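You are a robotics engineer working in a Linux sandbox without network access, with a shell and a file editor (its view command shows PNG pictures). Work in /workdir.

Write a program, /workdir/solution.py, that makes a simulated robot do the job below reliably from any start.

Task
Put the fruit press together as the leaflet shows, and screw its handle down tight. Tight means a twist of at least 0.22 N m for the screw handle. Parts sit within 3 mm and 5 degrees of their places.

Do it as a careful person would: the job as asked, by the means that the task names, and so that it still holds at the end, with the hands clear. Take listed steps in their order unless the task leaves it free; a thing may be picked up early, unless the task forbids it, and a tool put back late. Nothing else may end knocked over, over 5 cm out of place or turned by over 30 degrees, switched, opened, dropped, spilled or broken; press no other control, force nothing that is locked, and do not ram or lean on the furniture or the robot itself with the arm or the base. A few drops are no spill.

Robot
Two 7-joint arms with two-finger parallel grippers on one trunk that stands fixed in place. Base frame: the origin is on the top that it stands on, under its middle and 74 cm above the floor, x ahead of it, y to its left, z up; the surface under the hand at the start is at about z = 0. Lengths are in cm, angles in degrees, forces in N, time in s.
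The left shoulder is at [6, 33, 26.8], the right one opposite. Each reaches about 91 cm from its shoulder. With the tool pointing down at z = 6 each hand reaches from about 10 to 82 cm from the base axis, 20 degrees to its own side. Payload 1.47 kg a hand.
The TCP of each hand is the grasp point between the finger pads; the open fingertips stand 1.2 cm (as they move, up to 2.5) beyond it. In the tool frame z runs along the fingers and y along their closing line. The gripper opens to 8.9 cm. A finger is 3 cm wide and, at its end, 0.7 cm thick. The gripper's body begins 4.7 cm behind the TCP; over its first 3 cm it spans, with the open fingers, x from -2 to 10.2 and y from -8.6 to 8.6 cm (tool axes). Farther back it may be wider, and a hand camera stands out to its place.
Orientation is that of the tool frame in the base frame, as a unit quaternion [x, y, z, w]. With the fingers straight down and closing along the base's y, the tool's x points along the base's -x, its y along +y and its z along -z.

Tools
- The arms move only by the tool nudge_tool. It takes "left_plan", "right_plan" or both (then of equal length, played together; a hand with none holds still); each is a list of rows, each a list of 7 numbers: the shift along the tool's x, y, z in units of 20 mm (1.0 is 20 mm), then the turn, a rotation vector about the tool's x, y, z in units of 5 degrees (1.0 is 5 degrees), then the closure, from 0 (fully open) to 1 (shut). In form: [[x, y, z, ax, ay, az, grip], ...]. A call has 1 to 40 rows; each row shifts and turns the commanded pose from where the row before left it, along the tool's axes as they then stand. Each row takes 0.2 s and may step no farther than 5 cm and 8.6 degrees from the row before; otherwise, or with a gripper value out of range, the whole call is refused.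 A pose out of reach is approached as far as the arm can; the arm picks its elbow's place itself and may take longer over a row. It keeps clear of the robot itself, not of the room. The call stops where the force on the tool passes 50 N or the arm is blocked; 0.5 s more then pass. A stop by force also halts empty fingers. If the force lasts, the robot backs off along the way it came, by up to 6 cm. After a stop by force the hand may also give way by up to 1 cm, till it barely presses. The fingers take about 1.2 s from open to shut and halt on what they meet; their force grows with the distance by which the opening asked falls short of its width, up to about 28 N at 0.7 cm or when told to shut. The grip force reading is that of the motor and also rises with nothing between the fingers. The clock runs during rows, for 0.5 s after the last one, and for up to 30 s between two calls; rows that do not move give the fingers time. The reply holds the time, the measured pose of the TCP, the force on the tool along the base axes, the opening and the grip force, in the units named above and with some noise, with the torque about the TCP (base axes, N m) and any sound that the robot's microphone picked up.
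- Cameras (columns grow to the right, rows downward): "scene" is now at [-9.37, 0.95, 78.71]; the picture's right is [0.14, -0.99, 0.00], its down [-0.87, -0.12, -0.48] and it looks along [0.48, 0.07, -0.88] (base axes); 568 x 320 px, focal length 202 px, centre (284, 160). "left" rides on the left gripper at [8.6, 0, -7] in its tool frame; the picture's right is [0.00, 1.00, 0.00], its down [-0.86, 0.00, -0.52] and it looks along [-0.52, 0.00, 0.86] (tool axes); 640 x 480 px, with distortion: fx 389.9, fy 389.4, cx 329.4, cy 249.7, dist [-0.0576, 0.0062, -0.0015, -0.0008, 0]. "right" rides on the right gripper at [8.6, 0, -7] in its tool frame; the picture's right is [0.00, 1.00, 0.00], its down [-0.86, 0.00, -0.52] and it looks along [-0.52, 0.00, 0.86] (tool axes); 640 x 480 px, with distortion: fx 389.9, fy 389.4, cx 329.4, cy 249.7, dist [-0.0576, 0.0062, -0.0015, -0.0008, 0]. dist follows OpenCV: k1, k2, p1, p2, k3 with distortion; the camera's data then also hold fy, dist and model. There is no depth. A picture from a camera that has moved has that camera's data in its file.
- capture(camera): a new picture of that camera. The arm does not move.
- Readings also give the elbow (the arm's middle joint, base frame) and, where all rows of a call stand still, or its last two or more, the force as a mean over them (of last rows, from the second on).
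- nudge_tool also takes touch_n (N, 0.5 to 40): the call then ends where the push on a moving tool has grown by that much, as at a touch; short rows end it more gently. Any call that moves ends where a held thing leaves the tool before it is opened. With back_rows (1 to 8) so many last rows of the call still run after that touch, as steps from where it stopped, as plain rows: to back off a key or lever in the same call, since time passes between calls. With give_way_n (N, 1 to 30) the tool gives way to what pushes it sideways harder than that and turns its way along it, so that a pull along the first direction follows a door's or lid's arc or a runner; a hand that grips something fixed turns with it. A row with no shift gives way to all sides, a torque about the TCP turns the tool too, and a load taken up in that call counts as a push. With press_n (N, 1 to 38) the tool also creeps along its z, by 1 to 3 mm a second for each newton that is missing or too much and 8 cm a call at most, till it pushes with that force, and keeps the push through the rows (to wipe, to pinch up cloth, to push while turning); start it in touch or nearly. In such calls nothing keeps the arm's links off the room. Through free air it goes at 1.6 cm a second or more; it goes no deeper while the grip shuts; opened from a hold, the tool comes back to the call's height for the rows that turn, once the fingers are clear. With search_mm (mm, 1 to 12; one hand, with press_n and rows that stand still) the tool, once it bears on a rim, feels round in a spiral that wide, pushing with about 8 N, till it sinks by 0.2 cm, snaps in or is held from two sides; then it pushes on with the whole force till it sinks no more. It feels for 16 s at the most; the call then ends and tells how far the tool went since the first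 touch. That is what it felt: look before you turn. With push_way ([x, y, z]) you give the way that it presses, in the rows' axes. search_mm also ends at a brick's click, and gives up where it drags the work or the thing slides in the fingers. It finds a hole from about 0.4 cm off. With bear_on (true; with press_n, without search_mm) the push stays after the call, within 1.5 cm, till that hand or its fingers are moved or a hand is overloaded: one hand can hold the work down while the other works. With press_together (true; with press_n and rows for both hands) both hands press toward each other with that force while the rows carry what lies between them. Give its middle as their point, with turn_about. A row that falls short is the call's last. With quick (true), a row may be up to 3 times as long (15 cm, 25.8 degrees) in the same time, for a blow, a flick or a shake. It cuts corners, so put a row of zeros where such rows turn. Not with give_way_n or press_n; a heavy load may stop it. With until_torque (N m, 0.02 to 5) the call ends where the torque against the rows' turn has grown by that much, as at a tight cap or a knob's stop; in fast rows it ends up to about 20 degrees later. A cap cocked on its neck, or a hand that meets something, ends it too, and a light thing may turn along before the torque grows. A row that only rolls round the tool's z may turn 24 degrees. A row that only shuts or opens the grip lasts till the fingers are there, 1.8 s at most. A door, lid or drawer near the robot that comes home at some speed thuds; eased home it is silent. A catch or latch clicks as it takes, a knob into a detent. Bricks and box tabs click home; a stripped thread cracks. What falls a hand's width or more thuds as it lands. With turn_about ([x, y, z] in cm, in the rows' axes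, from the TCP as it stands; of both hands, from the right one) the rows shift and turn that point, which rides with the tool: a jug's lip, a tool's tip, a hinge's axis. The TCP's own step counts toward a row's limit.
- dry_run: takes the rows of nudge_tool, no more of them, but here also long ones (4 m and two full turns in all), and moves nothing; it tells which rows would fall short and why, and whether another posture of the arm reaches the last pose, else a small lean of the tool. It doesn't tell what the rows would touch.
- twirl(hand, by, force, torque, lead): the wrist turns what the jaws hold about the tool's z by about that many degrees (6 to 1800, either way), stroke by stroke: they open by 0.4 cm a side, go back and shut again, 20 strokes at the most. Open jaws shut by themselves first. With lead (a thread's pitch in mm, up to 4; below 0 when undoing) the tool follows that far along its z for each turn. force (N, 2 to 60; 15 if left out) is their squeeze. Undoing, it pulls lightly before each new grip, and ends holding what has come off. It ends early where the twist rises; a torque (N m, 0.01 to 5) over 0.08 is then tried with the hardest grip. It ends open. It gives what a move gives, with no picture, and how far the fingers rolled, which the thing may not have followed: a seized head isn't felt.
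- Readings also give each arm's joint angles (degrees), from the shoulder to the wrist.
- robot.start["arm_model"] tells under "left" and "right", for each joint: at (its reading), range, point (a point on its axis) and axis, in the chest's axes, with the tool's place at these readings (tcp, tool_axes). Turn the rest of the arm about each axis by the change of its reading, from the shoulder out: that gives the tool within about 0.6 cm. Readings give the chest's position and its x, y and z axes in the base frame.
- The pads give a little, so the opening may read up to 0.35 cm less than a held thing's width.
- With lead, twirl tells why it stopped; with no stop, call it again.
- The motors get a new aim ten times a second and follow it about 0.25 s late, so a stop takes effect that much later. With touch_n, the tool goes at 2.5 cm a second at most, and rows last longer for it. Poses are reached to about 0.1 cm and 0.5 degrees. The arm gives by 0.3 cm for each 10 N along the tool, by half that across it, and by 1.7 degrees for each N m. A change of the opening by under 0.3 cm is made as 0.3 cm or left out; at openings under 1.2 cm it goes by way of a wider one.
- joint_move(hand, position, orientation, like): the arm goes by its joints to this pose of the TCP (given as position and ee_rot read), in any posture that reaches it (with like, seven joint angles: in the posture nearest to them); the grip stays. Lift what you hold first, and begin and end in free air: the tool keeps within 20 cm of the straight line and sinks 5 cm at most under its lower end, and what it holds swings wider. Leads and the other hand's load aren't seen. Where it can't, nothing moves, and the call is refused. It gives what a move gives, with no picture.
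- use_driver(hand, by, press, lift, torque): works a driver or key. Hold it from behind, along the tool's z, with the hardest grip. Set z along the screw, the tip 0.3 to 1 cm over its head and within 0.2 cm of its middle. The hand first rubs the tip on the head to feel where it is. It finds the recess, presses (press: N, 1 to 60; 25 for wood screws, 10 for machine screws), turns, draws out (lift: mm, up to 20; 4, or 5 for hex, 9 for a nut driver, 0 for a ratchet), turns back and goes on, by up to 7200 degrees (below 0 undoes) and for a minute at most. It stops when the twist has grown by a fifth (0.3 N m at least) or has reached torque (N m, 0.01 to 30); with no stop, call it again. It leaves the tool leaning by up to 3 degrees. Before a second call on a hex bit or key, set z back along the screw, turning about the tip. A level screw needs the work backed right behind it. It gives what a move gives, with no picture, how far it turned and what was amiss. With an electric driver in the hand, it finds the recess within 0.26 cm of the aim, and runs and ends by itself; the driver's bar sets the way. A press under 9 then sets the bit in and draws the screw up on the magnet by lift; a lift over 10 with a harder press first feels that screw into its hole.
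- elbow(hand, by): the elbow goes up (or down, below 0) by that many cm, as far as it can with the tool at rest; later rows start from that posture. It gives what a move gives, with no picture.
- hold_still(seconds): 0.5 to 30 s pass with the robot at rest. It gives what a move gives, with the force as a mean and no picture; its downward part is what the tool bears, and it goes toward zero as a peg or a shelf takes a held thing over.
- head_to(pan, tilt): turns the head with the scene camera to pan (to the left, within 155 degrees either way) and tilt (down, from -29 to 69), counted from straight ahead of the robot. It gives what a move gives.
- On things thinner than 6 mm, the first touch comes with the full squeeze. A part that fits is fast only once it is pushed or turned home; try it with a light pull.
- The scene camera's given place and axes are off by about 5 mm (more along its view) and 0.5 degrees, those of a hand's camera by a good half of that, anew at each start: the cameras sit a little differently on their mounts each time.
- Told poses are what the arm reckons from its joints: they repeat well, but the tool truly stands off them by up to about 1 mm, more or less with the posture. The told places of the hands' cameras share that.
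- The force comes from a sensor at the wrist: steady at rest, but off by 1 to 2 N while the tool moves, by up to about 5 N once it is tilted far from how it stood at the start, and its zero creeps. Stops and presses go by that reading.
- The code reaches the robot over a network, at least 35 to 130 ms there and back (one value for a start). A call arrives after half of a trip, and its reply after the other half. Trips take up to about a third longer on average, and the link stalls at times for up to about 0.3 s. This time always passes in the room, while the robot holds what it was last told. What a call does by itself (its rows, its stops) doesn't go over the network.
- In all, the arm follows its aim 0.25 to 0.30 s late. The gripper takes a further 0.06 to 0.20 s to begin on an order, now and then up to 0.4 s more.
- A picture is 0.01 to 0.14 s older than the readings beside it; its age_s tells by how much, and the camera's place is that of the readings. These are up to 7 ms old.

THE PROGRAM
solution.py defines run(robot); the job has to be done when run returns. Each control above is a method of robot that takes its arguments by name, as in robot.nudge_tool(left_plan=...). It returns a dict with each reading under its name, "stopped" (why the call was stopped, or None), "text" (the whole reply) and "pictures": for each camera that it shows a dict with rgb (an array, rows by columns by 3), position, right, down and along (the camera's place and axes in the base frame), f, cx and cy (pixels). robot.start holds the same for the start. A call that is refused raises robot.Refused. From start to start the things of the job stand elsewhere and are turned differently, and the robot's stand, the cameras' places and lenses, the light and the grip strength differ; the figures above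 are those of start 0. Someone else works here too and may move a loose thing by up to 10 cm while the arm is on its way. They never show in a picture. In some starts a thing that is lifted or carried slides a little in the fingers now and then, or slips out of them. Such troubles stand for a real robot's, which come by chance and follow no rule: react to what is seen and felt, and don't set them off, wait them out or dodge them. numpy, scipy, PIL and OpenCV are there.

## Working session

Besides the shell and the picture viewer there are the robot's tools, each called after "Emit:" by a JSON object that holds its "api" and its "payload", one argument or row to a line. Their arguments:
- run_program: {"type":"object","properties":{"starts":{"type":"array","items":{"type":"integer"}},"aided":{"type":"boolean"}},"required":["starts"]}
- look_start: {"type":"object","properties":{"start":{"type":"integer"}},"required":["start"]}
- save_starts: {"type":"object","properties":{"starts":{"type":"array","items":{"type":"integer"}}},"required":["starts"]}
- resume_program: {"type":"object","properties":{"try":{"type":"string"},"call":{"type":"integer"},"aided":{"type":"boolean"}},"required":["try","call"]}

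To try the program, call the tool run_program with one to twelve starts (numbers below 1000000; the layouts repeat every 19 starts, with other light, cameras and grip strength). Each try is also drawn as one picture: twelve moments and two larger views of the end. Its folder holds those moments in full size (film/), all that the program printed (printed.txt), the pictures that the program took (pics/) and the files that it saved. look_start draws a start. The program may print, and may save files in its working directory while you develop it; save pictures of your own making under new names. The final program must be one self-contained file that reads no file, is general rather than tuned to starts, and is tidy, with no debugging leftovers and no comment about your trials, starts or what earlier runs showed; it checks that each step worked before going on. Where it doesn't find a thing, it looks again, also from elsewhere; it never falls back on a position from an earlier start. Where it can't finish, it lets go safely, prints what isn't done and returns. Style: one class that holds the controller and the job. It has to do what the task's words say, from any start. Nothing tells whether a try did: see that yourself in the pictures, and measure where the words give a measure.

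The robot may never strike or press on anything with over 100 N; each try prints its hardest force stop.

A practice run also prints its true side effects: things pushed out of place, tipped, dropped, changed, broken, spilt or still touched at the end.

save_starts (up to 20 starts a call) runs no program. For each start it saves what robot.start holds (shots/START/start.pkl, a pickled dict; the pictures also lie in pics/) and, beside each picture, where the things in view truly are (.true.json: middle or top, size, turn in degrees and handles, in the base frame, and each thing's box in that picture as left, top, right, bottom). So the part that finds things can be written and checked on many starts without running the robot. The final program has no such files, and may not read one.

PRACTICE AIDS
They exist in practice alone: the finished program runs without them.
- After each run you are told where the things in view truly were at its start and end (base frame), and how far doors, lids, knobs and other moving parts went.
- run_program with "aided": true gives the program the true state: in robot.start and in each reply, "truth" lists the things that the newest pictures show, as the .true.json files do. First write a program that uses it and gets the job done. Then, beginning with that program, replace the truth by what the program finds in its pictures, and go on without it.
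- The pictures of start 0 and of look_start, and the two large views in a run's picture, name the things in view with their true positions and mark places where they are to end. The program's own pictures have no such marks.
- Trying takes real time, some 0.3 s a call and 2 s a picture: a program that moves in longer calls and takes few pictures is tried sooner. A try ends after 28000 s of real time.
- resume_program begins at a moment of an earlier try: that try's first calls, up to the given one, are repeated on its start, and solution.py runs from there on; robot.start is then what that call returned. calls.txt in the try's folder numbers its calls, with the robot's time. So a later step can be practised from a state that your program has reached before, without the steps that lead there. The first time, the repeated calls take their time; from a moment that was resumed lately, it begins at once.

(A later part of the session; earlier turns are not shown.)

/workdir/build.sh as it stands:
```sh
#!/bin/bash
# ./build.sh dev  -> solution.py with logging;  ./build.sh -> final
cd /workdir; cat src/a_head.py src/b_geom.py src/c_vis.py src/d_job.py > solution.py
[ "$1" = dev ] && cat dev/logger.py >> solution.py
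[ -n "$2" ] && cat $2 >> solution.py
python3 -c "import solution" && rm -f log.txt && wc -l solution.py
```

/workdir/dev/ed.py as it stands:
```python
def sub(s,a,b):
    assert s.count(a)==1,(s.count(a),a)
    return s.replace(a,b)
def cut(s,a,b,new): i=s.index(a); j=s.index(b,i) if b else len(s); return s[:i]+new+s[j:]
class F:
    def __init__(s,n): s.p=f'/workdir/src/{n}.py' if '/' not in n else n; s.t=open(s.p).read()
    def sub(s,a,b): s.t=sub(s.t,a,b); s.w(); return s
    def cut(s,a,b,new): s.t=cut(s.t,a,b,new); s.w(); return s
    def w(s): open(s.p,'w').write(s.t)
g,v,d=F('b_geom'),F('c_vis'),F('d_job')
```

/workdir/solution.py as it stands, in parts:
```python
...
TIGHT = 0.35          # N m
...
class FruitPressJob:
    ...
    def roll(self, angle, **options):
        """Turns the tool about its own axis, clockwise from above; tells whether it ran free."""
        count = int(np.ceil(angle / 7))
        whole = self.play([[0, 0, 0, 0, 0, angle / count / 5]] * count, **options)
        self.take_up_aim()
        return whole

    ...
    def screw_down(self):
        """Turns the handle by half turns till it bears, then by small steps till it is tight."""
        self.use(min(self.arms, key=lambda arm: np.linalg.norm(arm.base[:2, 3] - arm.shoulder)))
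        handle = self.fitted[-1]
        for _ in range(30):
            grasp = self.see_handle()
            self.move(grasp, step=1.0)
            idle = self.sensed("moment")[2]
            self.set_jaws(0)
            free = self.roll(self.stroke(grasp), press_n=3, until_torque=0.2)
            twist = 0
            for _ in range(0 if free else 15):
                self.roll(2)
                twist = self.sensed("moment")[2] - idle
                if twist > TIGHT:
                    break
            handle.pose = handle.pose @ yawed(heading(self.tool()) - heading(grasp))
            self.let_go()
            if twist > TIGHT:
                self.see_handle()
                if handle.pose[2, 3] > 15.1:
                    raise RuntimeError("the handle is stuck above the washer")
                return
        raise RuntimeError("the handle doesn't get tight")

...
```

Emit:
{"api": "resume_program", "payload": {
  "try": "029_start242",
  "call": 455,
  "aided": true
}}

```text
start 242: the program ran to its end; ended at 860 s after 39 calls; force stops 0; side effects: fp handle is still touched; picture: runs/036_start242/film.png
truly, at the start (base frame, cm): fruit press base middle [31.8, 6.0, 8.2], turned -90.0 degrees; basket stave middle [39.6, 43.4, 5.8], turned -90.0 degrees; basket stave middle [39.6, 36.8, 5.8], turned -90.0 degrees; basket stave middle [39.6, 30.2, 5.8], turned -90.0 degrees; basket stave middle [39.6, 23.6, 5.8], turned -90.0 degrees; basket stave middle [44.6, 43.4, 5.8], turned -90.0 degrees; basket stave middle [44.6, 36.8, 5.8], turned -90.0 degrees; basket stave middle [44.6, 30.2, 5.8], turned -90.0 degrees; basket stave middle [44.6, 23.6, 5.8], turned -90.0 degrees; basket hoop middle [42.2, -16.0, 1.7], turned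 3.0 degrees; sieve disc middle [29.9, 24.3, 2.0], turned 76.0 degrees; pressing plate middle [29.7, 45.2, 2.8], turned 85.0 degrees; spacer block middle [44.7, -29.3, 2.1], turned 104.0 degrees; spacer block middle [34.8, -28.0, 2.1], turned -90.0 degrees; thrust washer middle [26.1, -27.5, 1.9], turned -90.0 degrees; screw handle middle [26.1, -14.0, 2.0], turned -90.0 degrees
truly, at the end (base frame, cm): fruit press base middle [31.8, 6.0, 8.2], turned -90.0 degrees; basket stave middle [28.7, 1.9, 7.6], turned 135.0 degrees; basket stave middle [36.7, 2.0, 7.6], turned -134.0 degrees; basket stave middle [28.7, 9.9, 7.6], turned -135.0 degrees; basket stave middle [27.1, 5.9, 7.6], turned -90.0 degrees; basket stave middle [38.3, 6.0, 7.6], turned -90.0 degrees; basket stave middle [36.6, 10.0, 7.6], turned -44.0 degrees; basket stave middle [32.7, 0.4, 7.6], turned -179.0 degrees; basket hoop middle [32.7, 5.9, 12.1], turned 0.0 degrees; pressing plate middle [32.7, 6.0, 7.0], turned 40.0 degrees; spacer block middle [32.7, 6.0, 12.9], turned 135.0 degrees; spacer block middle [32.7, 5.9, 10.3], turned -56.0 degrees; thrust washer middle [32.7, 5.9, 14.5], turned -61.0 degrees; screw handle middle [32.7, 6.0, 16.0], turned -69.0 degrees; hoop board middle [34.6, -19.5, 0.8], turned -90.0 degrees; stave rack middle [34.5, 33.5, 1.3], turned -90.0 degrees
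start Mz 0.38 [0.33, 0.22, 0.2] tool -77.2 [-90.0, -62.0] w 3.27
roll Mz 0.46 [0.36, 0.39, 0.33] tool -79.3 [-90.0, -64.0] w 3.27
roll Mz 0.49 [0.47, 0.48, 0.36] tool -81.2 [-90.0, -66.0] w 3.27
roll Mz 0.55 [0.5, 0.44, 0.44] tool -82.9 [-90.0, -67.0] w 3.27
roll Mz 0.49 [0.43, 0.37, 0.27] tool -84.9 [-90.0, -68.0] w 3.33
roll Mz 0.55 [0.53, 0.28, 0.26] tool -87.0 [-90.0, -68.0] w 3.33
roll Mz 0.46 [0.4, 0.42, 0.28] tool -89.2 [-90.0, -69.0] w 3.37
roll Mz 0.43 [0.38, 0.34, 0.28] tool 268.7 [-90.0, -69.0] w 3.37
```

```bash
cd /workdir; cp /tmp/final_032.py solution.py; md5sum solution.py
```

```text
3849d8d2eb4ad9a7212609b14eb4d395  solution.py
```

```bash
cd /workdir; python3 - <<'E'
exec(open('dev/ed.py').read())
d.sub('''                if twist > TIGHT:
                    break
''','''                if twist > TIGHT:
                    self.roll(2)   # one step more, so as not to rest on a single reading
                    break
''')
E
./build.sh; diff /tmp/final_032.py solution.py; awk 'length>110' solution.py; python3 -m pyflakes solution.py 2>/dev/null; grep -n -E "open\(|pickle|truth|import os" solution.py; rm -rf src_037; cp -r src src_037; md5sum solution.py
```

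```text
1477 solution.py
1414a1415
>                     self.roll(2)   # one step more, so as not to rest on a single reading
d2f7f099fdf3926f07ef0dad6b6b35b4  solution.py
```

Emit:
{"api": "run_program", "payload": {
  "starts": [320,321,322,323,324,325,326,327,328,329],
  "aided": false
}}

```text
start 320: the program ran to its end; ended at 766 s after 440 calls; force stops 0; side effects: none; picture: runs/037_start320/film.png
truly, at the start (base frame, cm): fruit press base middle [33.1, 11.5, 8.2], turned -85.0 degrees; basket stave middle [39.6, 48.4, 5.8], turned -90.0 degrees; basket stave middle [39.6, 41.8, 5.8], turned -90.0 degrees; basket stave middle [39.6, 35.2, 5.8], turned -90.0 degrees; basket stave middle [39.6, 28.6, 5.8], turned -90.0 degrees; basket stave middle [44.6, 48.4, 5.8], turned -90.0 degrees; basket stave middle [44.6, 41.8, 5.8], turned -90.0 degrees; basket stave middle [44.6, 35.2, 5.8], turned -90.0 degrees; basket stave middle [44.6, 28.6, 5.8], turned -90.0 degrees; basket hoop middle [39.4, -9.0, 1.7], turned -90.0 degrees; sieve disc middle [20.4, 30.9, 1.8], turned -34.0 degrees; pressing plate middle [28.2, 48.3, 2.8], turned 56.0 degrees; spacer block middle [43.1, -23.0, 2.1], turned -90.0 degrees; spacer block middle [34.8, -23.0, 2.1], turned -90.0 degrees; thrust washer middle [26.1, -22.5, 1.9], turned -90.0 degrees; screw handle middle [26.1, -9.0, 2.0], turned -90.0 degrees
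truly, at the end (base frame, cm): fruit press base middle [33.1, 11.5, 8.2], turned -85.0 degrees; basket stave middle [30.4, 7.2, 7.6], turned 140.0 degrees; basket stave middle [37.5, 15.9, 7.6], turned -40.0 degrees; basket stave middle [34.5, 6.0, 7.6], turned -175.0 degrees; basket stave middle [28.4, 11.0, 7.6], turned -85.0 degrees; basket stave middle [33.5, 17.2, 7.6], turned -174.0 degrees; basket stave middle [29.6, 15.1, 7.6], turned -129.0 degrees; basket stave middle [38.3, 8.0, 7.6], turned -129.0 degrees; basket stave middle [39.5, 12.1, 7.6], turned -85.0 degrees; basket hoop middle [33.9, 11.6, 12.1], turned -84.0 degrees; pressing plate middle [33.9, 11.5, 7.0], turned -1.0 degrees; spacer block middle [34.1, 11.6, 10.3], turned -84.0 degrees; spacer block middle [34.0, 11.7, 12.9], turned -85.0 degrees; thrust washer middle [34.0, 11.7, 14.5], turned -85.0 degrees; screw handle middle [34.0, 11.5, 16.0], turned -63.0 degrees; stave rack middle [34.6, 38.5, 1.3], turned -90.0 degrees
The press is put together and its handle is tight.

start 321: the program ran to its end; ended at 841 s after 486 calls; force stops 0; side effects: none; picture: runs/037_start321/film.png
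truly, at the start (base frame, cm): fruit press base middle [26.4, 12.0, 8.2], turned -90.0 degrees; basket stave middle [35.4, 49.3, 5.8], turned -89.0 degrees; basket stave middle [35.5, 42.7, 5.8], turned -89.0 degrees; basket stave middle [35.7, 36.2, 5.8], turned -89.0 degrees; basket stave middle [35.9, 29.6, 5.8], turned -89.0 degrees; basket stave middle [40.4, 49.5, 5.8], turned -89.0 degrees; basket stave middle [40.5, 42.9, 5.8], turned -89.0 degrees; basket stave middle [40.7, 36.3, 5.8], turned -89.0 degrees; basket stave middle [40.9, 29.7, 5.8], turned -89.0 degrees; basket hoop middle [35.0, -8.5, 1.7], turned -91.0 degrees; sieve disc middle [27.9, 28.7, 2.0], turned -16.0 degrees; pressing plate middle [19.8, 52.4, 2.8], turned 46.0 degrees; spacer block middle [38.5, -22.5, 2.1], turned -91.0 degrees; spacer block middle [28.8, -21.0, 2.1], turned 105.0 degrees; thrust washer middle [21.5, -21.8, 1.9], turned -91.0 degrees; screw handle middle [21.7, -8.3, 2.0], turned -91.0 degrees
truly, at the end (base frame, cm): fruit press base middle [26.4, 12.0, 8.2], turned -90.0 degrees; basket stave middle [31.3, 16.0, 7.6], turned -45.0 degrees; basket stave middle [21.7, 12.0, 7.6], turned -90.0 degrees; basket stave middle [27.3, 17.6, 7.6], turned 179.0 degrees; basket stave middle [23.3, 8.0, 7.6], turned 135.0 degrees; basket stave middle [31.3, 8.0, 7.6], turned -135.0 degrees; basket stave middle [32.9, 12.0, 7.6], turned -90.0 degrees; basket hoop middle [27.3, 12.0, 12.1], turned -90.0 degrees; pressing plate middle [27.3, 12.0, 7.0], turned -26.0 degrees; spacer block middle [27.3, 12.1, 10.3], turned -76.0 degrees; spacer block middle [27.2, 11.9, 12.9], turned 60.0 degrees; thrust washer middle [27.3, 12.0, 14.5], turned -91.0 degrees; screw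 handle middle [27.3, 12.0, 16.0], turned -67.0 degrees; stave rack middle [30.6, 39.3, 1.3], turned -89.0 degrees
Trying again, since the spacer block slipped out of the fingers.
The press is put together and its handle is tight.

start 322: the program ran to its end; ended at 783 s after 482 calls; force stops 0; side effects: none; picture: runs/037_start322/film.png
truly, at the start (base frame, cm): fruit press base middle [28.2, 1.3, 8.2], turned -88.0 degrees; basket stave middle [34.6, 38.4, 5.8], turned -90.0 degrees; basket stave middle [34.6, 31.8, 5.8], turned -90.0 degrees; basket stave middle [34.6, 25.2, 5.8], turned -90.0 degrees; basket stave middle [34.6, 18.6, 5.8], turned -90.0 degrees; basket stave middle [39.6, 38.4, 5.8], turned -90.0 degrees; basket stave middle [39.6, 31.8, 5.8], turned -90.0 degrees; basket stave middle [39.6, 25.2, 5.8], turned -90.0 degrees; basket stave middle [39.6, 18.6, 5.8], turned -90.0 degrees; basket hoop middle [34.7, -18.8, 1.7], turned -90.0 degrees; sieve disc middle [17.6, 21.5, 2.0], turned -135.0 degrees; pressing plate middle [17.8, 37.0, 2.8], turned -106.0 degrees; spacer block middle [38.3, -32.9, 2.1], turned -90.0 degrees; spacer block middle [31.1, -30.6, 2.1], turned -58.0 degrees; thrust washer middle [21.4, -32.3, 1.9], turned -90.0 degrees; screw handle middle [21.4, -18.8, 2.0], turned -90.0 degrees
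truly, at the end (base frame, cm): fruit press base middle [28.2, 1.3, 8.2], turned -88.0 degrees; basket stave middle [25.2, -2.8, 7.6], turned 137.0 degrees; basket stave middle [23.5, 1.2, 7.6], turned -88.0 degrees; basket stave middle [29.2, -4.3, 7.6], turned -178.0 degrees; basket stave middle [28.9, 7.0, 7.6], turned -178.0 degrees; basket stave middle [34.7, 1.5, 7.6], turned -88.0 degrees; basket stave middle [25.0, 5.2, 7.6], turned -133.0 degrees; basket stave middle [33.2, -2.5, 7.6], turned -133.0 degrees; basket stave middle [32.9, 5.5, 7.6], turned 137.0 degrees; basket hoop middle [29.1, 1.4, 12.1], turned -88.0 degrees; pressing plate middle [29.1, 1.4, 7.0], turned 99.0 degrees; spacer block middle [29.0, 1.4, 10.3], turned -59.0 degrees; spacer block middle [29.2, 1.4, 12.9], turned -21.0 degrees; thrust washer middle [29.0, 1.4, 14.5], turned 31.0 degrees; screw handle middle [29.1, 1.4, 16.0], turned -68.0 degrees; stave rack middle [29.6, 28.5, 1.3], turned -90.0 degrees
The press is put together and its handle is tight.

start 323: the program ran to its end; ended at 941 s after 553 calls; force stops 0; side effects: none; picture: runs/037_start323/film.png
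truly, at the start (base frame, cm): fruit press base middle [33.1, 7.3, 8.2], turned -91.0 degrees; basket stave middle [40.2, 44.7, 5.8], turned -86.0 degrees; basket stave middle [40.7, 38.1, 5.8], turned -86.0 degrees; basket stave middle [41.1, 31.6, 5.8], turned -86.0 degrees; basket stave middle [41.6, 25.0, 5.8], turned -86.0 degrees; basket stave middle [45.2, 45.1, 5.8], turned -86.0 degrees; basket stave middle [45.7, 38.5, 5.8], turned -86.0 degrees; basket stave middle [46.1, 31.9, 5.8], turned -86.0 degrees; basket stave middle [46.6, 25.3, 5.8], turned -86.0 degrees; basket hoop middle [39.4, -14.0, 1.7], turned -90.0 degrees; sieve disc middle [22.0, 28.4, 1.8], turned -102.0 degrees; pressing plate middle [19.9, 46.6, 2.6], turned -76.0 degrees; spacer block middle [43.1, -28.0, 2.1], turned -90.0 degrees; spacer block middle [36.0, -26.1, 2.1], turned -105.0 degrees; thrust washer middle [26.1, -27.5, 1.9], turned -90.0 degrees; screw handle middle [26.1, -14.0, 2.0], turned -90.0 degrees
truly, at the end (base frame, cm): fruit press base middle [33.1, 7.3, 8.2], turned -91.0 degrees; basket stave middle [28.4, 7.5, 7.6], turned -92.0 degrees; basket stave middle [29.9, 3.5, 7.6], turned 133.0 degrees; basket stave middle [30.1, 11.4, 7.6], turned -136.0 degrees; basket stave middle [33.9, 1.7, 7.6], turned 178.0 degrees; basket stave middle [38.0, 11.2, 7.6], turned -46.0 degrees; basket stave middle [37.8, 3.3, 7.6], turned -136.0 degrees; basket stave middle [34.2, 12.9, 7.6], turned 178.0 degrees; basket stave middle [39.6, 7.2, 7.6], turned -91.0 degrees; basket hoop middle [34.1, 7.4, 12.1], turned -92.0 degrees; pressing plate middle [34.0, 7.4, 7.0], turned -157.0 degrees; spacer block middle [34.1, 7.3, 10.3], turned -77.0 degrees; spacer block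 middle [34.1, 7.4, 12.9], turned -77.0 degrees; thrust washer middle [34.1, 7.3, 14.5], turned -57.0 degrees; screw handle middle [34.0, 7.3, 16.0], turned -69.0 degrees; stave rack middle [35.9, 34.5, 1.3], turned -86.0 degrees
Trying again, since the stave slipped out of the fingers.
The press is put together and its handle is tight.

start 324: the program ran to its end; ended at 840 s after 516 calls; force stops 0; side effects: none; picture: runs/037_start324/film.png
truly, at the start (base frame, cm): fruit press base middle [26.6, 11.0, 8.2], turned -88.0 degrees; basket stave middle [34.6, 48.4, 5.8], turned -90.0 degrees; basket stave middle [34.6, 41.8, 5.8], turned -90.0 degrees; basket stave middle [34.6, 35.2, 5.8], turned -90.0 degrees; basket stave middle [34.6, 28.6, 5.8], turned -90.0 degrees; basket stave middle [39.6, 48.4, 5.8], turned -90.0 degrees; basket stave middle [39.6, 41.8, 5.8], turned -90.0 degrees; basket stave middle [39.6, 35.2, 5.8], turned -90.0 degrees; basket stave middle [39.6, 28.6, 5.8], turned -90.0 degrees; basket hoop middle [34.4, -9.0, 1.7], turned -90.0 degrees; sieve disc middle [21.0, 26.6, 2.0], turned 89.0 degrees; pressing plate middle [19.3, 43.0, 2.8], turned 70.0 degrees; spacer block middle [38.1, -23.0, 2.1], turned -90.0 degrees; spacer block middle [29.8, -23.0, 2.1], turned -90.0 degrees; thrust washer middle [21.3, -24.2, 1.9], turned 11.0 degrees; screw handle middle [21.1, -9.0, 2.0], turned -90.0 degrees
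truly, at the end (base frame, cm): fruit press base middle [26.6, 11.0, 8.2], turned -88.0 degrees; basket stave middle [23.7, 6.9, 7.6], turned 137.0 degrees; basket stave middle [33.1, 11.2, 7.6], turned -88.0 degrees; basket stave middle [27.7, 5.4, 7.6], turned -178.0 degrees; basket stave middle [21.9, 10.9, 7.6], turned -88.0 degrees; basket stave middle [27.4, 16.7, 7.6], turned -178.0 degrees; basket stave middle [31.4, 15.1, 7.6], turned -43.0 degrees; basket stave middle [31.6, 7.2, 7.6], turned -133.0 degrees; basket stave middle [23.5, 14.9, 7.6], turned -134.0 degrees; basket hoop middle [27.6, 11.0, 12.1], turned -88.0 degrees; pressing plate middle [27.6, 11.0, 7.0], turned 14.0 degrees; spacer block middle [27.6, 11.1, 10.3], turned -74.0 degrees; spacer block middle [27.6, 11.0, 12.9], turned -74.0 degrees; thrust washer middle [27.6, 11.0, 14.5], turned 27.0 degrees; screw handle middle [27.5, 11.0, 16.0], turned -67.0 degrees; stave rack middle [29.6, 38.5, 1.3], turned -90.0 degrees
The press is put together and its handle is tight.

start 325: the program ran to its end; ended at 780 s after 436 calls; force stops 0; side effects: none; picture: runs/037_start325/film.png
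truly, at the start (base frame, cm): fruit press base middle [31.4, 2.0, 8.2], turned -90.0 degrees; basket stave middle [41.2, 39.3, 5.8], turned -88.0 degrees; basket stave middle [41.5, 32.7, 5.8], turned -88.0 degrees; basket stave middle [41.8, 26.1, 5.8], turned -88.0 degrees; basket stave middle [42.0, 19.5, 5.8], turned -88.0 degrees; basket stave middle [46.2, 39.5, 5.8], turned -88.0 degrees; basket stave middle [46.5, 32.9, 5.8], turned -88.0 degrees; basket stave middle [46.8, 26.3, 5.8], turned -88.0 degrees; basket stave middle [47.0, 19.7, 5.8], turned -88.0 degrees; basket hoop middle [40.1, -18.3, 1.7], turned 169.0 degrees; sieve disc middle [28.2, 20.2, 2.0], turned -68.0 degrees; pressing plate middle [29.6, 38.1, 2.8], turned 83.0 degrees; spacer block middle [43.5, -30.8, 2.1], turned 2.0 degrees; spacer block middle [34.8, -33.0, 2.1], turned -90.0 degrees; thrust washer middle [26.1, -32.5, 1.9], turned -90.0 degrees; screw handle middle [26.1, -19.0, 2.0], turned -90.0 degrees
truly, at the end (base frame, cm): fruit press base middle [31.4, 2.0, 8.2], turned -90.0 degrees; basket stave middle [32.3, 7.6, 7.6], turned 180.0 degrees; basket stave middle [36.3, 5.9, 7.6], turned -45.0 degrees; basket stave middle [28.3, 6.0, 7.6], turned -135.0 degrees; basket stave middle [32.3, -3.6, 7.6], turned 180.0 degrees; basket stave middle [37.9, 2.0, 7.6], turned -90.0 degrees; basket stave middle [36.3, -2.0, 7.6], turned -135.0 degrees; basket stave middle [26.7, 2.0, 7.6], turned -90.0 degrees; basket stave middle [28.3, -2.0, 7.6], turned 135.0 degrees; basket hoop middle [32.3, 2.0, 12.1], turned 180.0 degrees; pressing plate middle [32.3, 2.0, 7.0], turned 56.0 degrees; spacer block middle [32.3, 2.0, 12.9], turned 32.0 degrees; spacer block middle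 [32.4, 2.0, 10.3], turned -45.0 degrees; thrust washer middle [32.4, 2.0, 14.5], turned -45.0 degrees; screw handle middle [32.3, 2.0, 16.0], turned -69.0 degrees; stave rack middle [36.6, 29.2, 1.3], turned -88.0 degrees
The press is put together and its handle is tight.

start 326: the program ran to its end; ended at 786 s after 434 calls; force stops 0; side effects: none; picture: runs/037_start326/film.png
truly, at the start (base frame, cm): fruit press base middle [32.4, -4.2, 8.2], turned -88.0 degrees; basket stave middle [41.4, 35.6, 5.8], turned -89.0 degrees; basket stave middle [41.6, 29.0, 5.8], turned -89.0 degrees; basket stave middle [41.7, 22.4, 5.8], turned -89.0 degrees; basket stave middle [41.8, 15.8, 5.8], turned -89.0 degrees; basket stave middle [46.4, 35.7, 5.8], turned -89.0 degrees; basket stave middle [46.5, 29.1, 5.8], turned -89.0 degrees; basket stave middle [46.7, 22.5, 5.8], turned -89.0 degrees; basket stave middle [46.8, 15.9, 5.8], turned -89.0 degrees; basket hoop middle [41.3, -27.3, 1.7], turned -87.0 degrees; sieve disc middle [30.8, 18.7, 2.0], turned -89.0 degrees; pressing plate middle [27.7, 37.3, 2.8], turned 145.0 degrees; spacer block middle [43.1, -38.0, 2.1], turned -90.0 degrees; spacer block middle [34.8, -38.0, 2.1], turned -90.0 degrees; thrust washer middle [26.1, -37.5, 1.9], turned -90.0 degrees; screw handle middle [26.1, -24.0, 2.0], turned -90.0 degrees
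truly, at the end (base frame, cm): fruit press base middle [32.4, -4.2, 8.2], turned -88.0 degrees; basket stave middle [39.0, -4.1, 7.6], turned -88.0 degrees; basket stave middle [27.8, -4.4, 7.6], turned -88.0 degrees; basket stave middle [33.5, -9.8, 7.6], turned -178.0 degrees; basket stave middle [29.3, -0.4, 7.6], turned -134.0 degrees; basket stave middle [33.2, 1.4, 7.6], turned -178.0 degrees; basket stave middle [29.5, -8.3, 7.6], turned 137.0 degrees; basket stave middle [37.4, -8.1, 7.6], turned -133.0 degrees; basket stave middle [37.2, -0.1, 7.6], turned 137.0 degrees; basket hoop middle [33.3, -4.2, 12.1], turned -88.0 degrees; pressing plate middle [33.3, -4.2, 7.0], turned 98.0 degrees; spacer block middle [33.3, -4.2, 12.9], turned -59.0 degrees; spacer block middle [33.3, -4.1, 10.3], turned -88.0 degrees; screw handle middle [33.3, -4.2, 16.0], turned -80.0 degrees; hoop board middle [34.6, -29.5, 0.8], turned -90.0 degrees
The press is put together and its handle is tight.

start 327: the program ran to its end; ended at 889 s after 480 calls; force stops 0; side effects: none; picture: runs/037_start327/film.png
truly, at the start (base frame, cm): fruit press base middle [31.4, 12.0, 8.2], turned -90.0 degrees; basket stave middle [40.3, 49.1, 5.8], turned -88.0 degrees; basket stave middle [40.5, 42.5, 5.8], turned -88.0 degrees; basket stave middle [40.8, 35.9, 5.8], turned -88.0 degrees; basket stave middle [41.0, 29.3, 5.8], turned -88.0 degrees; basket stave middle [45.3, 49.3, 5.8], turned -88.0 degrees; basket stave middle [45.5, 42.7, 5.8], turned -88.0 degrees; basket stave middle [45.8, 36.1, 5.8], turned -88.0 degrees; basket stave middle [46.0, 29.5, 5.8], turned -88.0 degrees; basket hoop middle [39.8, -6.4, 1.7], turned -166.0 degrees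; sieve disc middle [21.3, 31.8, 1.8], turned -89.0 degrees; pressing plate middle [23.7, 44.9, 2.8], turned 30.0 degrees; spacer block middle [44.3, -22.2, 2.1], turned 163.0 degrees; spacer block middle [34.8, -23.0, 2.1], turned -90.0 degrees; thrust washer middle [26.1, -22.5, 1.9], turned -90.0 degrees; screw handle middle [26.1, -9.0, 2.0], turned -90.0 degrees
truly, at the end (base frame, cm): fruit press base middle [31.4, 12.0, 8.2], turned -90.0 degrees; basket stave middle [36.3, 15.9, 7.6], turned -45.0 degrees; basket stave middle [32.3, 6.4, 7.6], turned 180.0 degrees; basket stave middle [37.9, 12.0, 7.6], turned -90.0 degrees; basket stave middle [26.7, 12.0, 7.6], turned -90.0 degrees; basket stave middle [32.3, 17.6, 7.6], turned 180.0 degrees; basket stave middle [28.3, 8.0, 7.6], turned 135.0 degrees; basket stave middle [36.3, 8.1, 7.6], turned -135.0 degrees; basket stave middle [28.3, 15.9, 7.6], turned -135.0 degrees; basket hoop middle [32.2, 12.0, 12.1], turned -180.0 degrees; pressing plate middle [32.2, 12.0, 7.0], turned -26.0 degrees; spacer block middle [32.3, 12.1, 10.3], turned 178.0 degrees; spacer block middle [32.3, 12.0, 12.9], turned -75.0 degrees; thrust washer middle [32.3, 12.0, 14.5], turned -75.0 degrees; screw handle middle [32.3, 12.0, 16.0], turned -65.0 degrees; stave rack middle [35.6, 39.0, 1.3], turned -88.0 degrees
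Trying again, since the hoop slipped out of the fingers.
The press is put together and its handle is tight.

start 328: the program ran to its end; ended at 838 s after 476 calls; force stops 0; side effects: none; picture: runs/037_start328/film.png
truly, at the start (base frame, cm): fruit press base middle [21.4, 22.0, 8.2], turned -90.0 degrees; basket stave middle [29.9, 60.1, 5.8], turned -86.0 degrees; basket stave middle [30.3, 53.5, 5.8], turned -86.0 degrees; basket stave middle [30.8, 46.9, 5.8], turned -86.0 degrees; basket stave middle [31.2, 40.3, 5.8], turned -86.0 degrees; basket stave middle [34.9, 60.4, 5.8], turned -86.0 degrees; basket stave middle [35.3, 53.8, 5.8], turned -86.0 degrees; basket stave middle [35.8, 47.2, 5.8], turned -86.0 degrees; basket stave middle [36.2, 40.7, 5.8], turned -86.0 degrees; basket hoop middle [28.5, 4.0, 1.7], turned -13.0 degrees; spacer block middle [33.1, -13.0, 2.1], turned -90.0 degrees; spacer block middle [23.3, -13.2, 2.1], turned 134.0 degrees; thrust washer middle [16.1, -12.5, 1.9], turned -90.0 degrees; screw handle middle [16.1, 1.0, 2.0], turned -90.0 degrees; fruit press leaflet middle [50.7, -9.3, 13.3], turned -92.0 degrees; stave rack middle [25.6, 49.9, 1.3], turned -86.0 degrees
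truly, at the end (base frame, cm): fruit press base middle [21.4, 22.0, 8.2], turned -90.0 degrees; basket stave middle [22.3, 27.6, 7.6], turned 0.0 degrees; basket stave middle [16.7, 22.0, 7.6], turned -90.0 degrees; basket stave middle [18.3, 18.1, 7.6], turned -45.0 degrees; basket stave middle [22.3, 16.4, 7.6], turned 180.0 degrees; basket stave middle [18.4, 26.0, 7.6], turned -135.0 degrees; basket stave middle [27.9, 22.0, 7.6], turned -90.0 degrees; basket stave middle [26.3, 18.0, 7.6], turned -135.0 degrees; basket stave middle [26.2, 25.9, 7.6], turned -45.0 degrees; basket hoop middle [22.3, 22.0, 12.1], turned 45.0 degrees; pressing plate middle [22.3, 22.1, 7.0], turned 158.0 degrees; spacer block middle [22.2, 21.9, 10.3], turned 91.0 degrees; spacer block middle [22.2, 22.0, 12.9], turned -61.0 degrees; thrust washer middle [22.2, 22.0, 14.5], turned 60.0 degrees; screw handle middle [22.3, 22.0, 16.0], turned 112.0 degrees; stave rack middle [25.5, 49.9, 1.3], turned -86.0 degrees
The press is put together and its handle is tight.

start 329: the program ran to its end; ended at 1012 s after 522 calls; force stops 0; side effects: none; picture: runs/037_start329/film.png
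truly, at the start (base frame, cm): fruit press base middle [32.7, 7.4, 8.2], turned -92.0 degrees; basket stave middle [40.5, 43.2, 5.8], turned -91.0 degrees; basket stave middle [40.5, 36.6, 5.8], turned -91.0 degrees; basket stave middle [40.4, 30.0, 5.8], turned -91.0 degrees; basket stave middle [40.4, 23.4, 5.8], turned -91.0 degrees; basket stave middle [45.5, 43.1, 5.8], turned -91.0 degrees; basket stave middle [45.5, 36.5, 5.8], turned -91.0 degrees; basket stave middle [45.4, 29.9, 5.8], turned -91.0 degrees; basket stave middle [45.4, 23.3, 5.8], turned -91.0 degrees; basket hoop middle [39.4, -14.0, 1.7], turned -90.0 degrees; sieve disc middle [30.4, 33.8, 2.0], turned 92.0 degrees; pressing plate middle [28.6, 49.9, 2.5], turned 26.0 degrees; spacer block middle [43.1, -28.0, 2.1], turned -90.0 degrees; spacer block middle [32.7, -28.7, 2.1], turned 155.0 degrees; thrust washer middle [26.1, -27.5, 1.9], turned -90.0 degrees; screw handle middle [26.1, -14.0, 2.0], turned -90.0 degrees
truly, at the end (base frame, cm): fruit press base middle [32.7, 7.4, 8.2], turned -92.0 degrees; basket stave middle [37.8, 11.1, 7.6], turned -47.0 degrees; basket stave middle [39.2, 7.2, 7.6], turned -92.0 degrees; basket stave middle [37.4, 3.2, 7.6], turned -137.0 degrees; basket stave middle [28.0, 7.5, 7.6], turned -92.0 degrees; basket stave middle [33.9, 13.0, 7.6], turned 178.0 degrees; basket stave middle [33.5, 1.7, 7.6], turned 178.0 degrees; basket stave middle [29.6, 3.4, 7.6], turned 133.0 degrees; basket stave middle [29.8, 11.4, 7.6], turned -137.0 degrees; basket hoop middle [33.6, 7.3, 12.1], turned -92.0 degrees; pressing plate middle [33.6, 7.3, 7.0], turned -22.0 degrees; spacer block middle [33.7, 7.3, 12.9], turned -62.0 degrees; spacer block middle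 [33.7, 7.3, 10.3], turned 168.0 degrees; thrust washer middle [33.6, 7.4, 14.5], turned -62.0 degrees; screw handle middle [33.6, 7.3, 16.0], turned -70.0 degrees; stave rack middle [35.4, 33.3, 1.3], turned -90.0 degrees
Trying again, since the fingers missed the sieve disc.
Trying again, since the sieve disc slipped out of the fingers.
Trying again, since the pressing plate slipped out of the fingers.
The press is put together and its handle is tight.
```

```bash
cd /workdir; md5sum solution.py; for s in 320 329; do cmp solution.py runs/037_start$s/solution.py && echo "same as run $s"; done; grep -c "slipped" runs/037_start3*/printed.txt | tr '\n' ' '; echo
python3 - <<'E'
import cv2,glob,numpy as np
num=lambda f:int(f.split('/')[-1].split('_')[0])
def th(im,lab):
    im=im.copy(); cv2.putText(im,lab,(4,16),0,.55,(255,255,0),2); return im
A=[];B=[]
for s in range(320,330):
    fs=sorted((f for f in glob.glob(f'runs/037_start{s}/pics/*.png') if 'scene' not in f),key=num)
    i=[i for i,f in enumerate(fs[:-1]) if 'left' in f and num(f)>240 and 'right' in fs[i+1]][0]
    A.append(th(cv2.resize(cv2.imread(fs[i]),(320,240),interpolation=cv2.INTER_AREA),f'{s} staves'))
    B.append(th(cv2.resize(cv2.imread(fs[-1])[20:320,120:520],(320,240),interpolation=cv2.INTER_AREA),f'{s} end'))
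ims=A+B
cv2.imwrite('/tmp/m.png',np.vstack([np.hstack(ims[i:i+5]) for i in range(0,20,5)]))
E
```

```text
d2f7f099fdf3926f07ef0dad6b6b35b4  solution.py
same as run 320
same as run 329
runs/037_start320/printed.txt:0 runs/037_start321/printed.txt:1 runs/037_start322/printed.txt:0 runs/037_start323/printed.txt:1 runs/037_start324/printed.txt:0 runs/037_start325/printed.txt:0 runs/037_start326/printed.txt:0 runs/037_start327/printed.txt:1 runs/037_start328/printed.txt:0 runs/037_start329/printed.txt:2 
```

View /tmp/m.png

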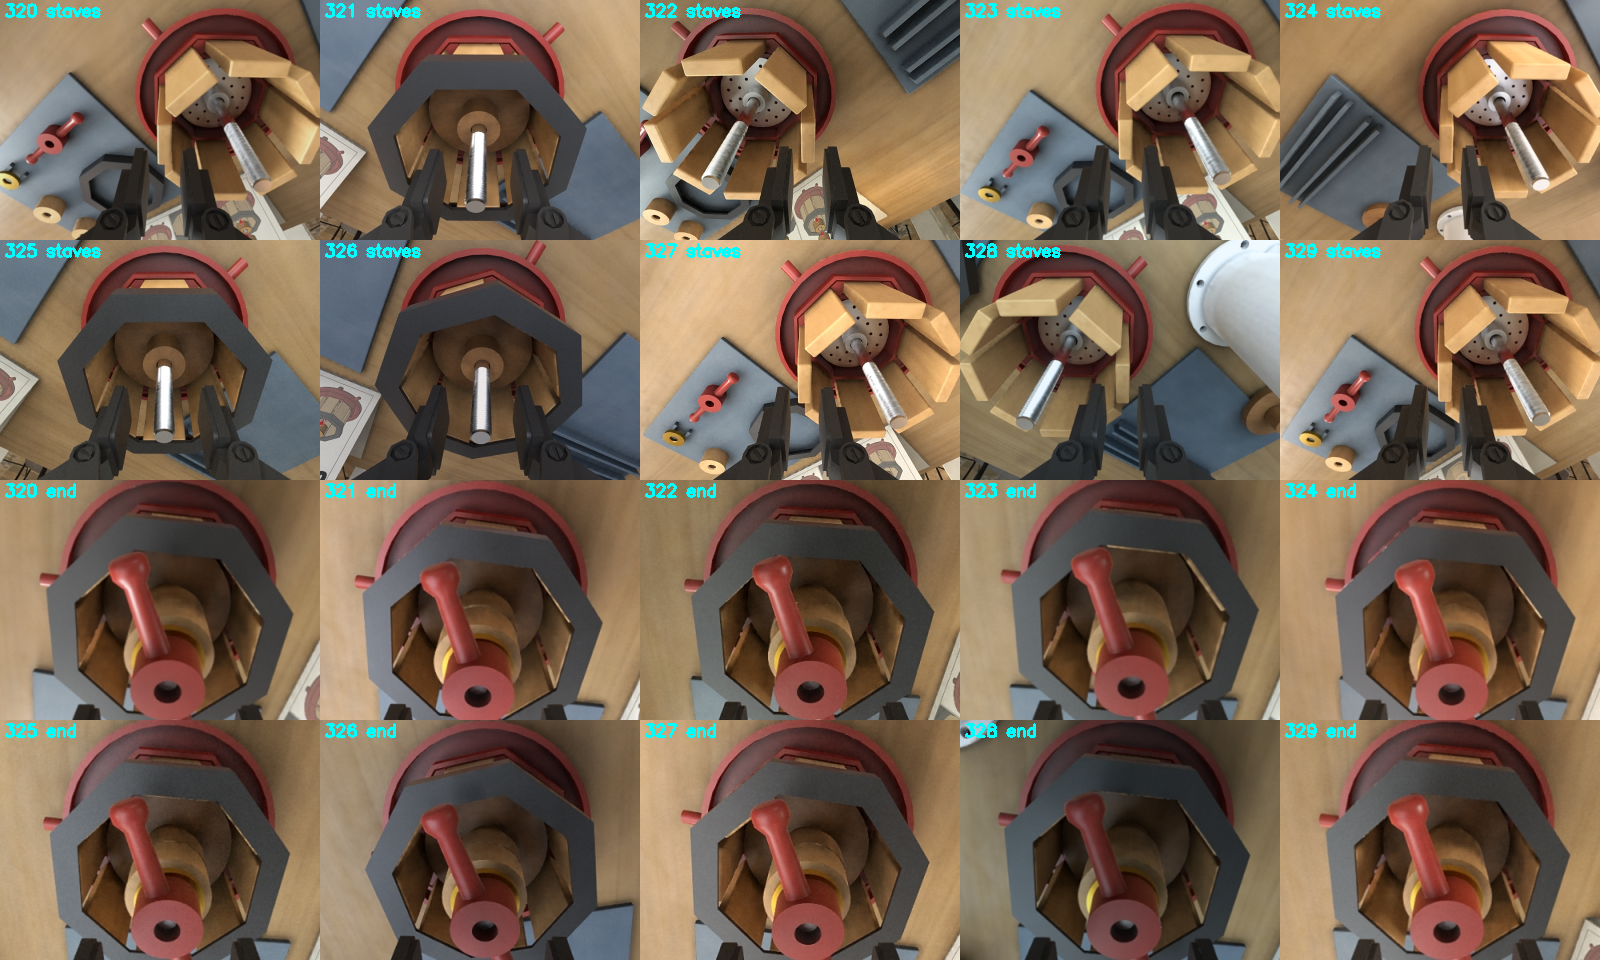

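```bash
cd /workdir && md5sum solution.py && python3 -m py_compile solution.py && wc -l solution.py && cat dev/strip.py | head -60 && ls
```

```text
d2f7f099fdf3926f07ef0dad6b6b35b4  solution.py
1477 solution.py
import cv2,glob,sys,numpy as np
num=lambda f:int(f.split('/')[-1].split('_')[0])
run,a,b,w,c=sys.argv[1],*map(int,sys.argv[2:6])
fs=[f for f in sorted((f for f in glob.glob(f'runs/{run}/pics/*.png') if 'scene' not in f),key=num) if a<=num(f)<=b]
ims=[]
for f in fs:
    im=cv2.resize(cv2.imread(f),(w,w*3//4),interpolation=cv2.INTER_AREA); cv2.putText(im,f.split('/')[-1][:5],(4,16),0,.5,(255,255,0),1); ims.append(im)
while len(ims)%c: ims.append(ims[0]*0)
cv2.imwrite(sys.argv[6] if len(sys.argv)>6 else '/tmp/m.png',np.vstack([np.hstack(ims[i:i+c]) for i in range(0,len(ims),c)])); print(len(fs))
__pycache__
build.sh
dev
pics
runs
shots
solution.py
src
src_016
src_018
src_021
src_023
src_030
src_032
src_037
start0
```

```bash
cd /workdir && python3 dev/strip.py 037_start321 215 275 400 4; ls -la /tmp/m.png
```

```text
9
-rw-r--r-- 1 agent agent 1469587 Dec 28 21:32 /tmp/m.png
```

View /tmp/m.png

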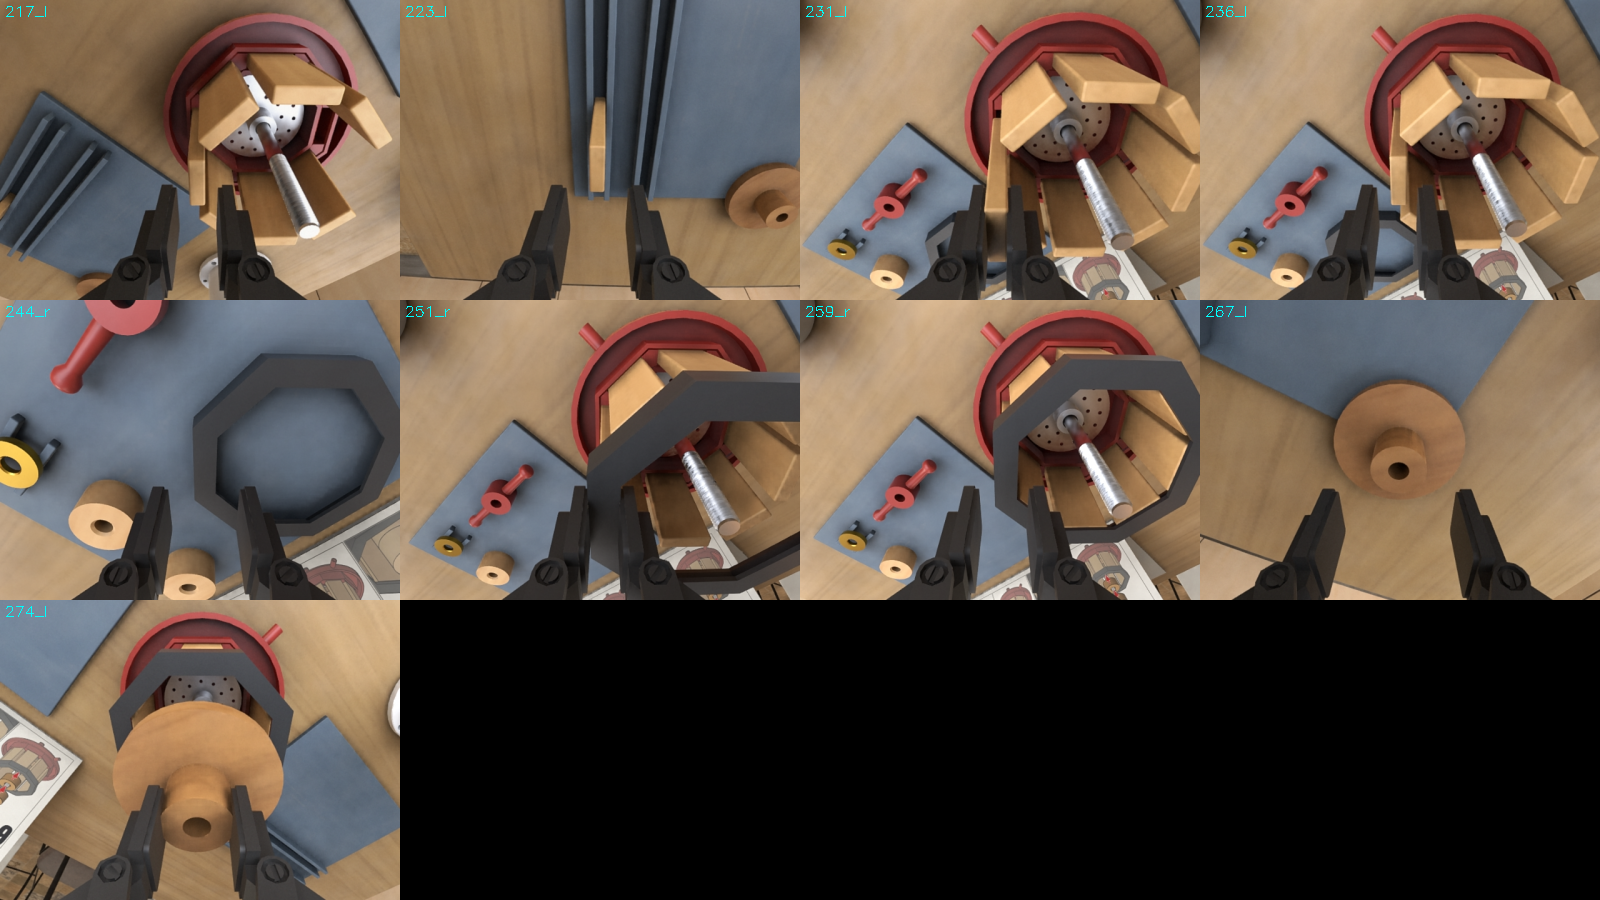

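```bash
cd /workdir && for s in 321 325 326; do echo == $s; ls runs/037_start$s/pics | grep png | sort -n | tr '\n' ' '; echo; cat runs/037_start$s/printed.txt; done
```

```text
== 321
000_left.png 000_right.png 000_scene.png 006_scene.png 010_right.png 013_right.png 017_right.png 020_right.png 024_right.png 028_right.png 032_right.png 036_scene.png 039_left.png 043_left.png 046_left.png 050_left.png 054_left.png 057_left.png 062_left.png 068_left.png 076_left.png 082_left.png 087_left.png 095_left.png 100_left.png 106_left.png 115_left.png 120_left.png 126_left.png 134_left.png 140_left.png 145_left.png 153_left.png 159_left.png 164_left.png 172_left.png 178_left.png 183_left.png 191_left.png 197_left.png 202_left.png 210_left.png 217_left.png 223_left.png 231_left.png 236_left.png 244_right.png 251_right.png 259_right.png 267_left.png 274_left.png 280_left.png 287_right.png 295_right.png 300_right.png 306_right.png 315_right.png 320_right.png 323_right.png 326_right.png 329_right.png 332_right.png 335_right.png 340_right.png 346_right.png 352_right.png 377_right.png 384_right.png 390_right.png 395_right.png 402_right.png 407_right.png 413_left.png 421_left.png 430_left.png 438_left.png 447_left.png 455_left.png 464_left.png 472_left.png 481_left.png 489_left.png 498_left.png 506_left.png 515_left.png 533_left.png 
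Trying again, since the spacer block slipped out of the fingers.
The press is put together and its handle is tight.
== 325
000_left.png 000_right.png 000_scene.png 006_scene.png 009_right.png 013_right.png 017_right.png 020_right.png 024_right.png 028_right.png 033_right.png 037_scene.png 040_left.png 044_left.png 048_left.png 051_left.png 055_left.png 059_left.png 063_left.png 069_left.png 077_left.png 084_left.png 089_left.png 097_left.png 103_left.png 109_left.png 117_left.png 123_left.png 129_left.png 137_left.png 142_left.png 148_left.png 156_left.png 161_left.png 167_left.png 175_left.png 180_left.png 186_left.png 193_left.png 199_left.png 204_left.png 212_left.png 221_left.png 226_left.png 234_left.png 239_left.png 246_right.png 254_right.png 261_right.png 269_left.png 276_left.png 282_left.png 289_right.png 297_right.png 302_right.png 308_right.png 315_right.png 321_right.png 326_right.png 333_right.png 339_right.png 344_right.png 351_right.png 357_right.png 362_left.png 371_left.png 379_left.png 388_left.png 396_left.png 405_left.png 414_left.png 422_left.png 431_left.png 439_left.png 448_left.png 456_left.png 465_left.png 484_left.png 
The press is put together and its handle is tight.
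== 326
000_left.png 000_right.png 000_scene.png 006_scene.png 010_right.png 013_right.png 017_right.png 021_right.png 024_right.png 028_right.png 033_right.png 037_scene.png 041_left.png 044_left.png 048_left.png 051_left.png 055_left.png 059_left.png 063_left.png 069_left.png 077_left.png 083_left.png 088_left.png 096_left.png 101_left.png 107_left.png 116_left.png 121_left.png 127_left.png 135_left.png 141_left.png 146_left.png 154_left.png 160_left.png 166_left.png 173_left.png 182_left.png 188_left.png 196_left.png 203_left.png 209_left.png 216_left.png 222_left.png 227_left.png 235_left.png 240_left.png 247_right.png 255_right.png 261_right.png 269_left.png 276_left.png 282_left.png 289_right.png 294_right.png 301_right.png 307_right.png 312_right.png 320_right.png 325_right.png 330_right.png 338_right.png 343_right.png 348_right.png 356_right.png 362_right.png 365_right.png 374_right.png 382_right.png 391_right.png 399_right.png 408_right.png 416_right.png 425_right.png 433_right.png 442_right.png 450_right.png 459_right.png 467_right.png 481_right.png 
The press is put together and its handle is tight.
```

```bash
cd /workdir && python3 - <<'E'
import cv2,numpy as np
L=[('321','236_left'),('325','239_left'),('326','240_left'),('321','259_right'),('325','261_right'),('326','261_right')]
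ims=[]
for s,n in L:
    im=cv2.imread(f'runs/037_start{s}/pics/{n}.png'); cv2.putText(im,s+' '+n,(6,22),0,.7,(255,255,0),2); ims.append(im)
cv2.imwrite('/tmp/m2.png',np.vstack([np.hstack(ims[:3]),np.hstack(ims[3:])]))
E
```

```text
(no output)
```

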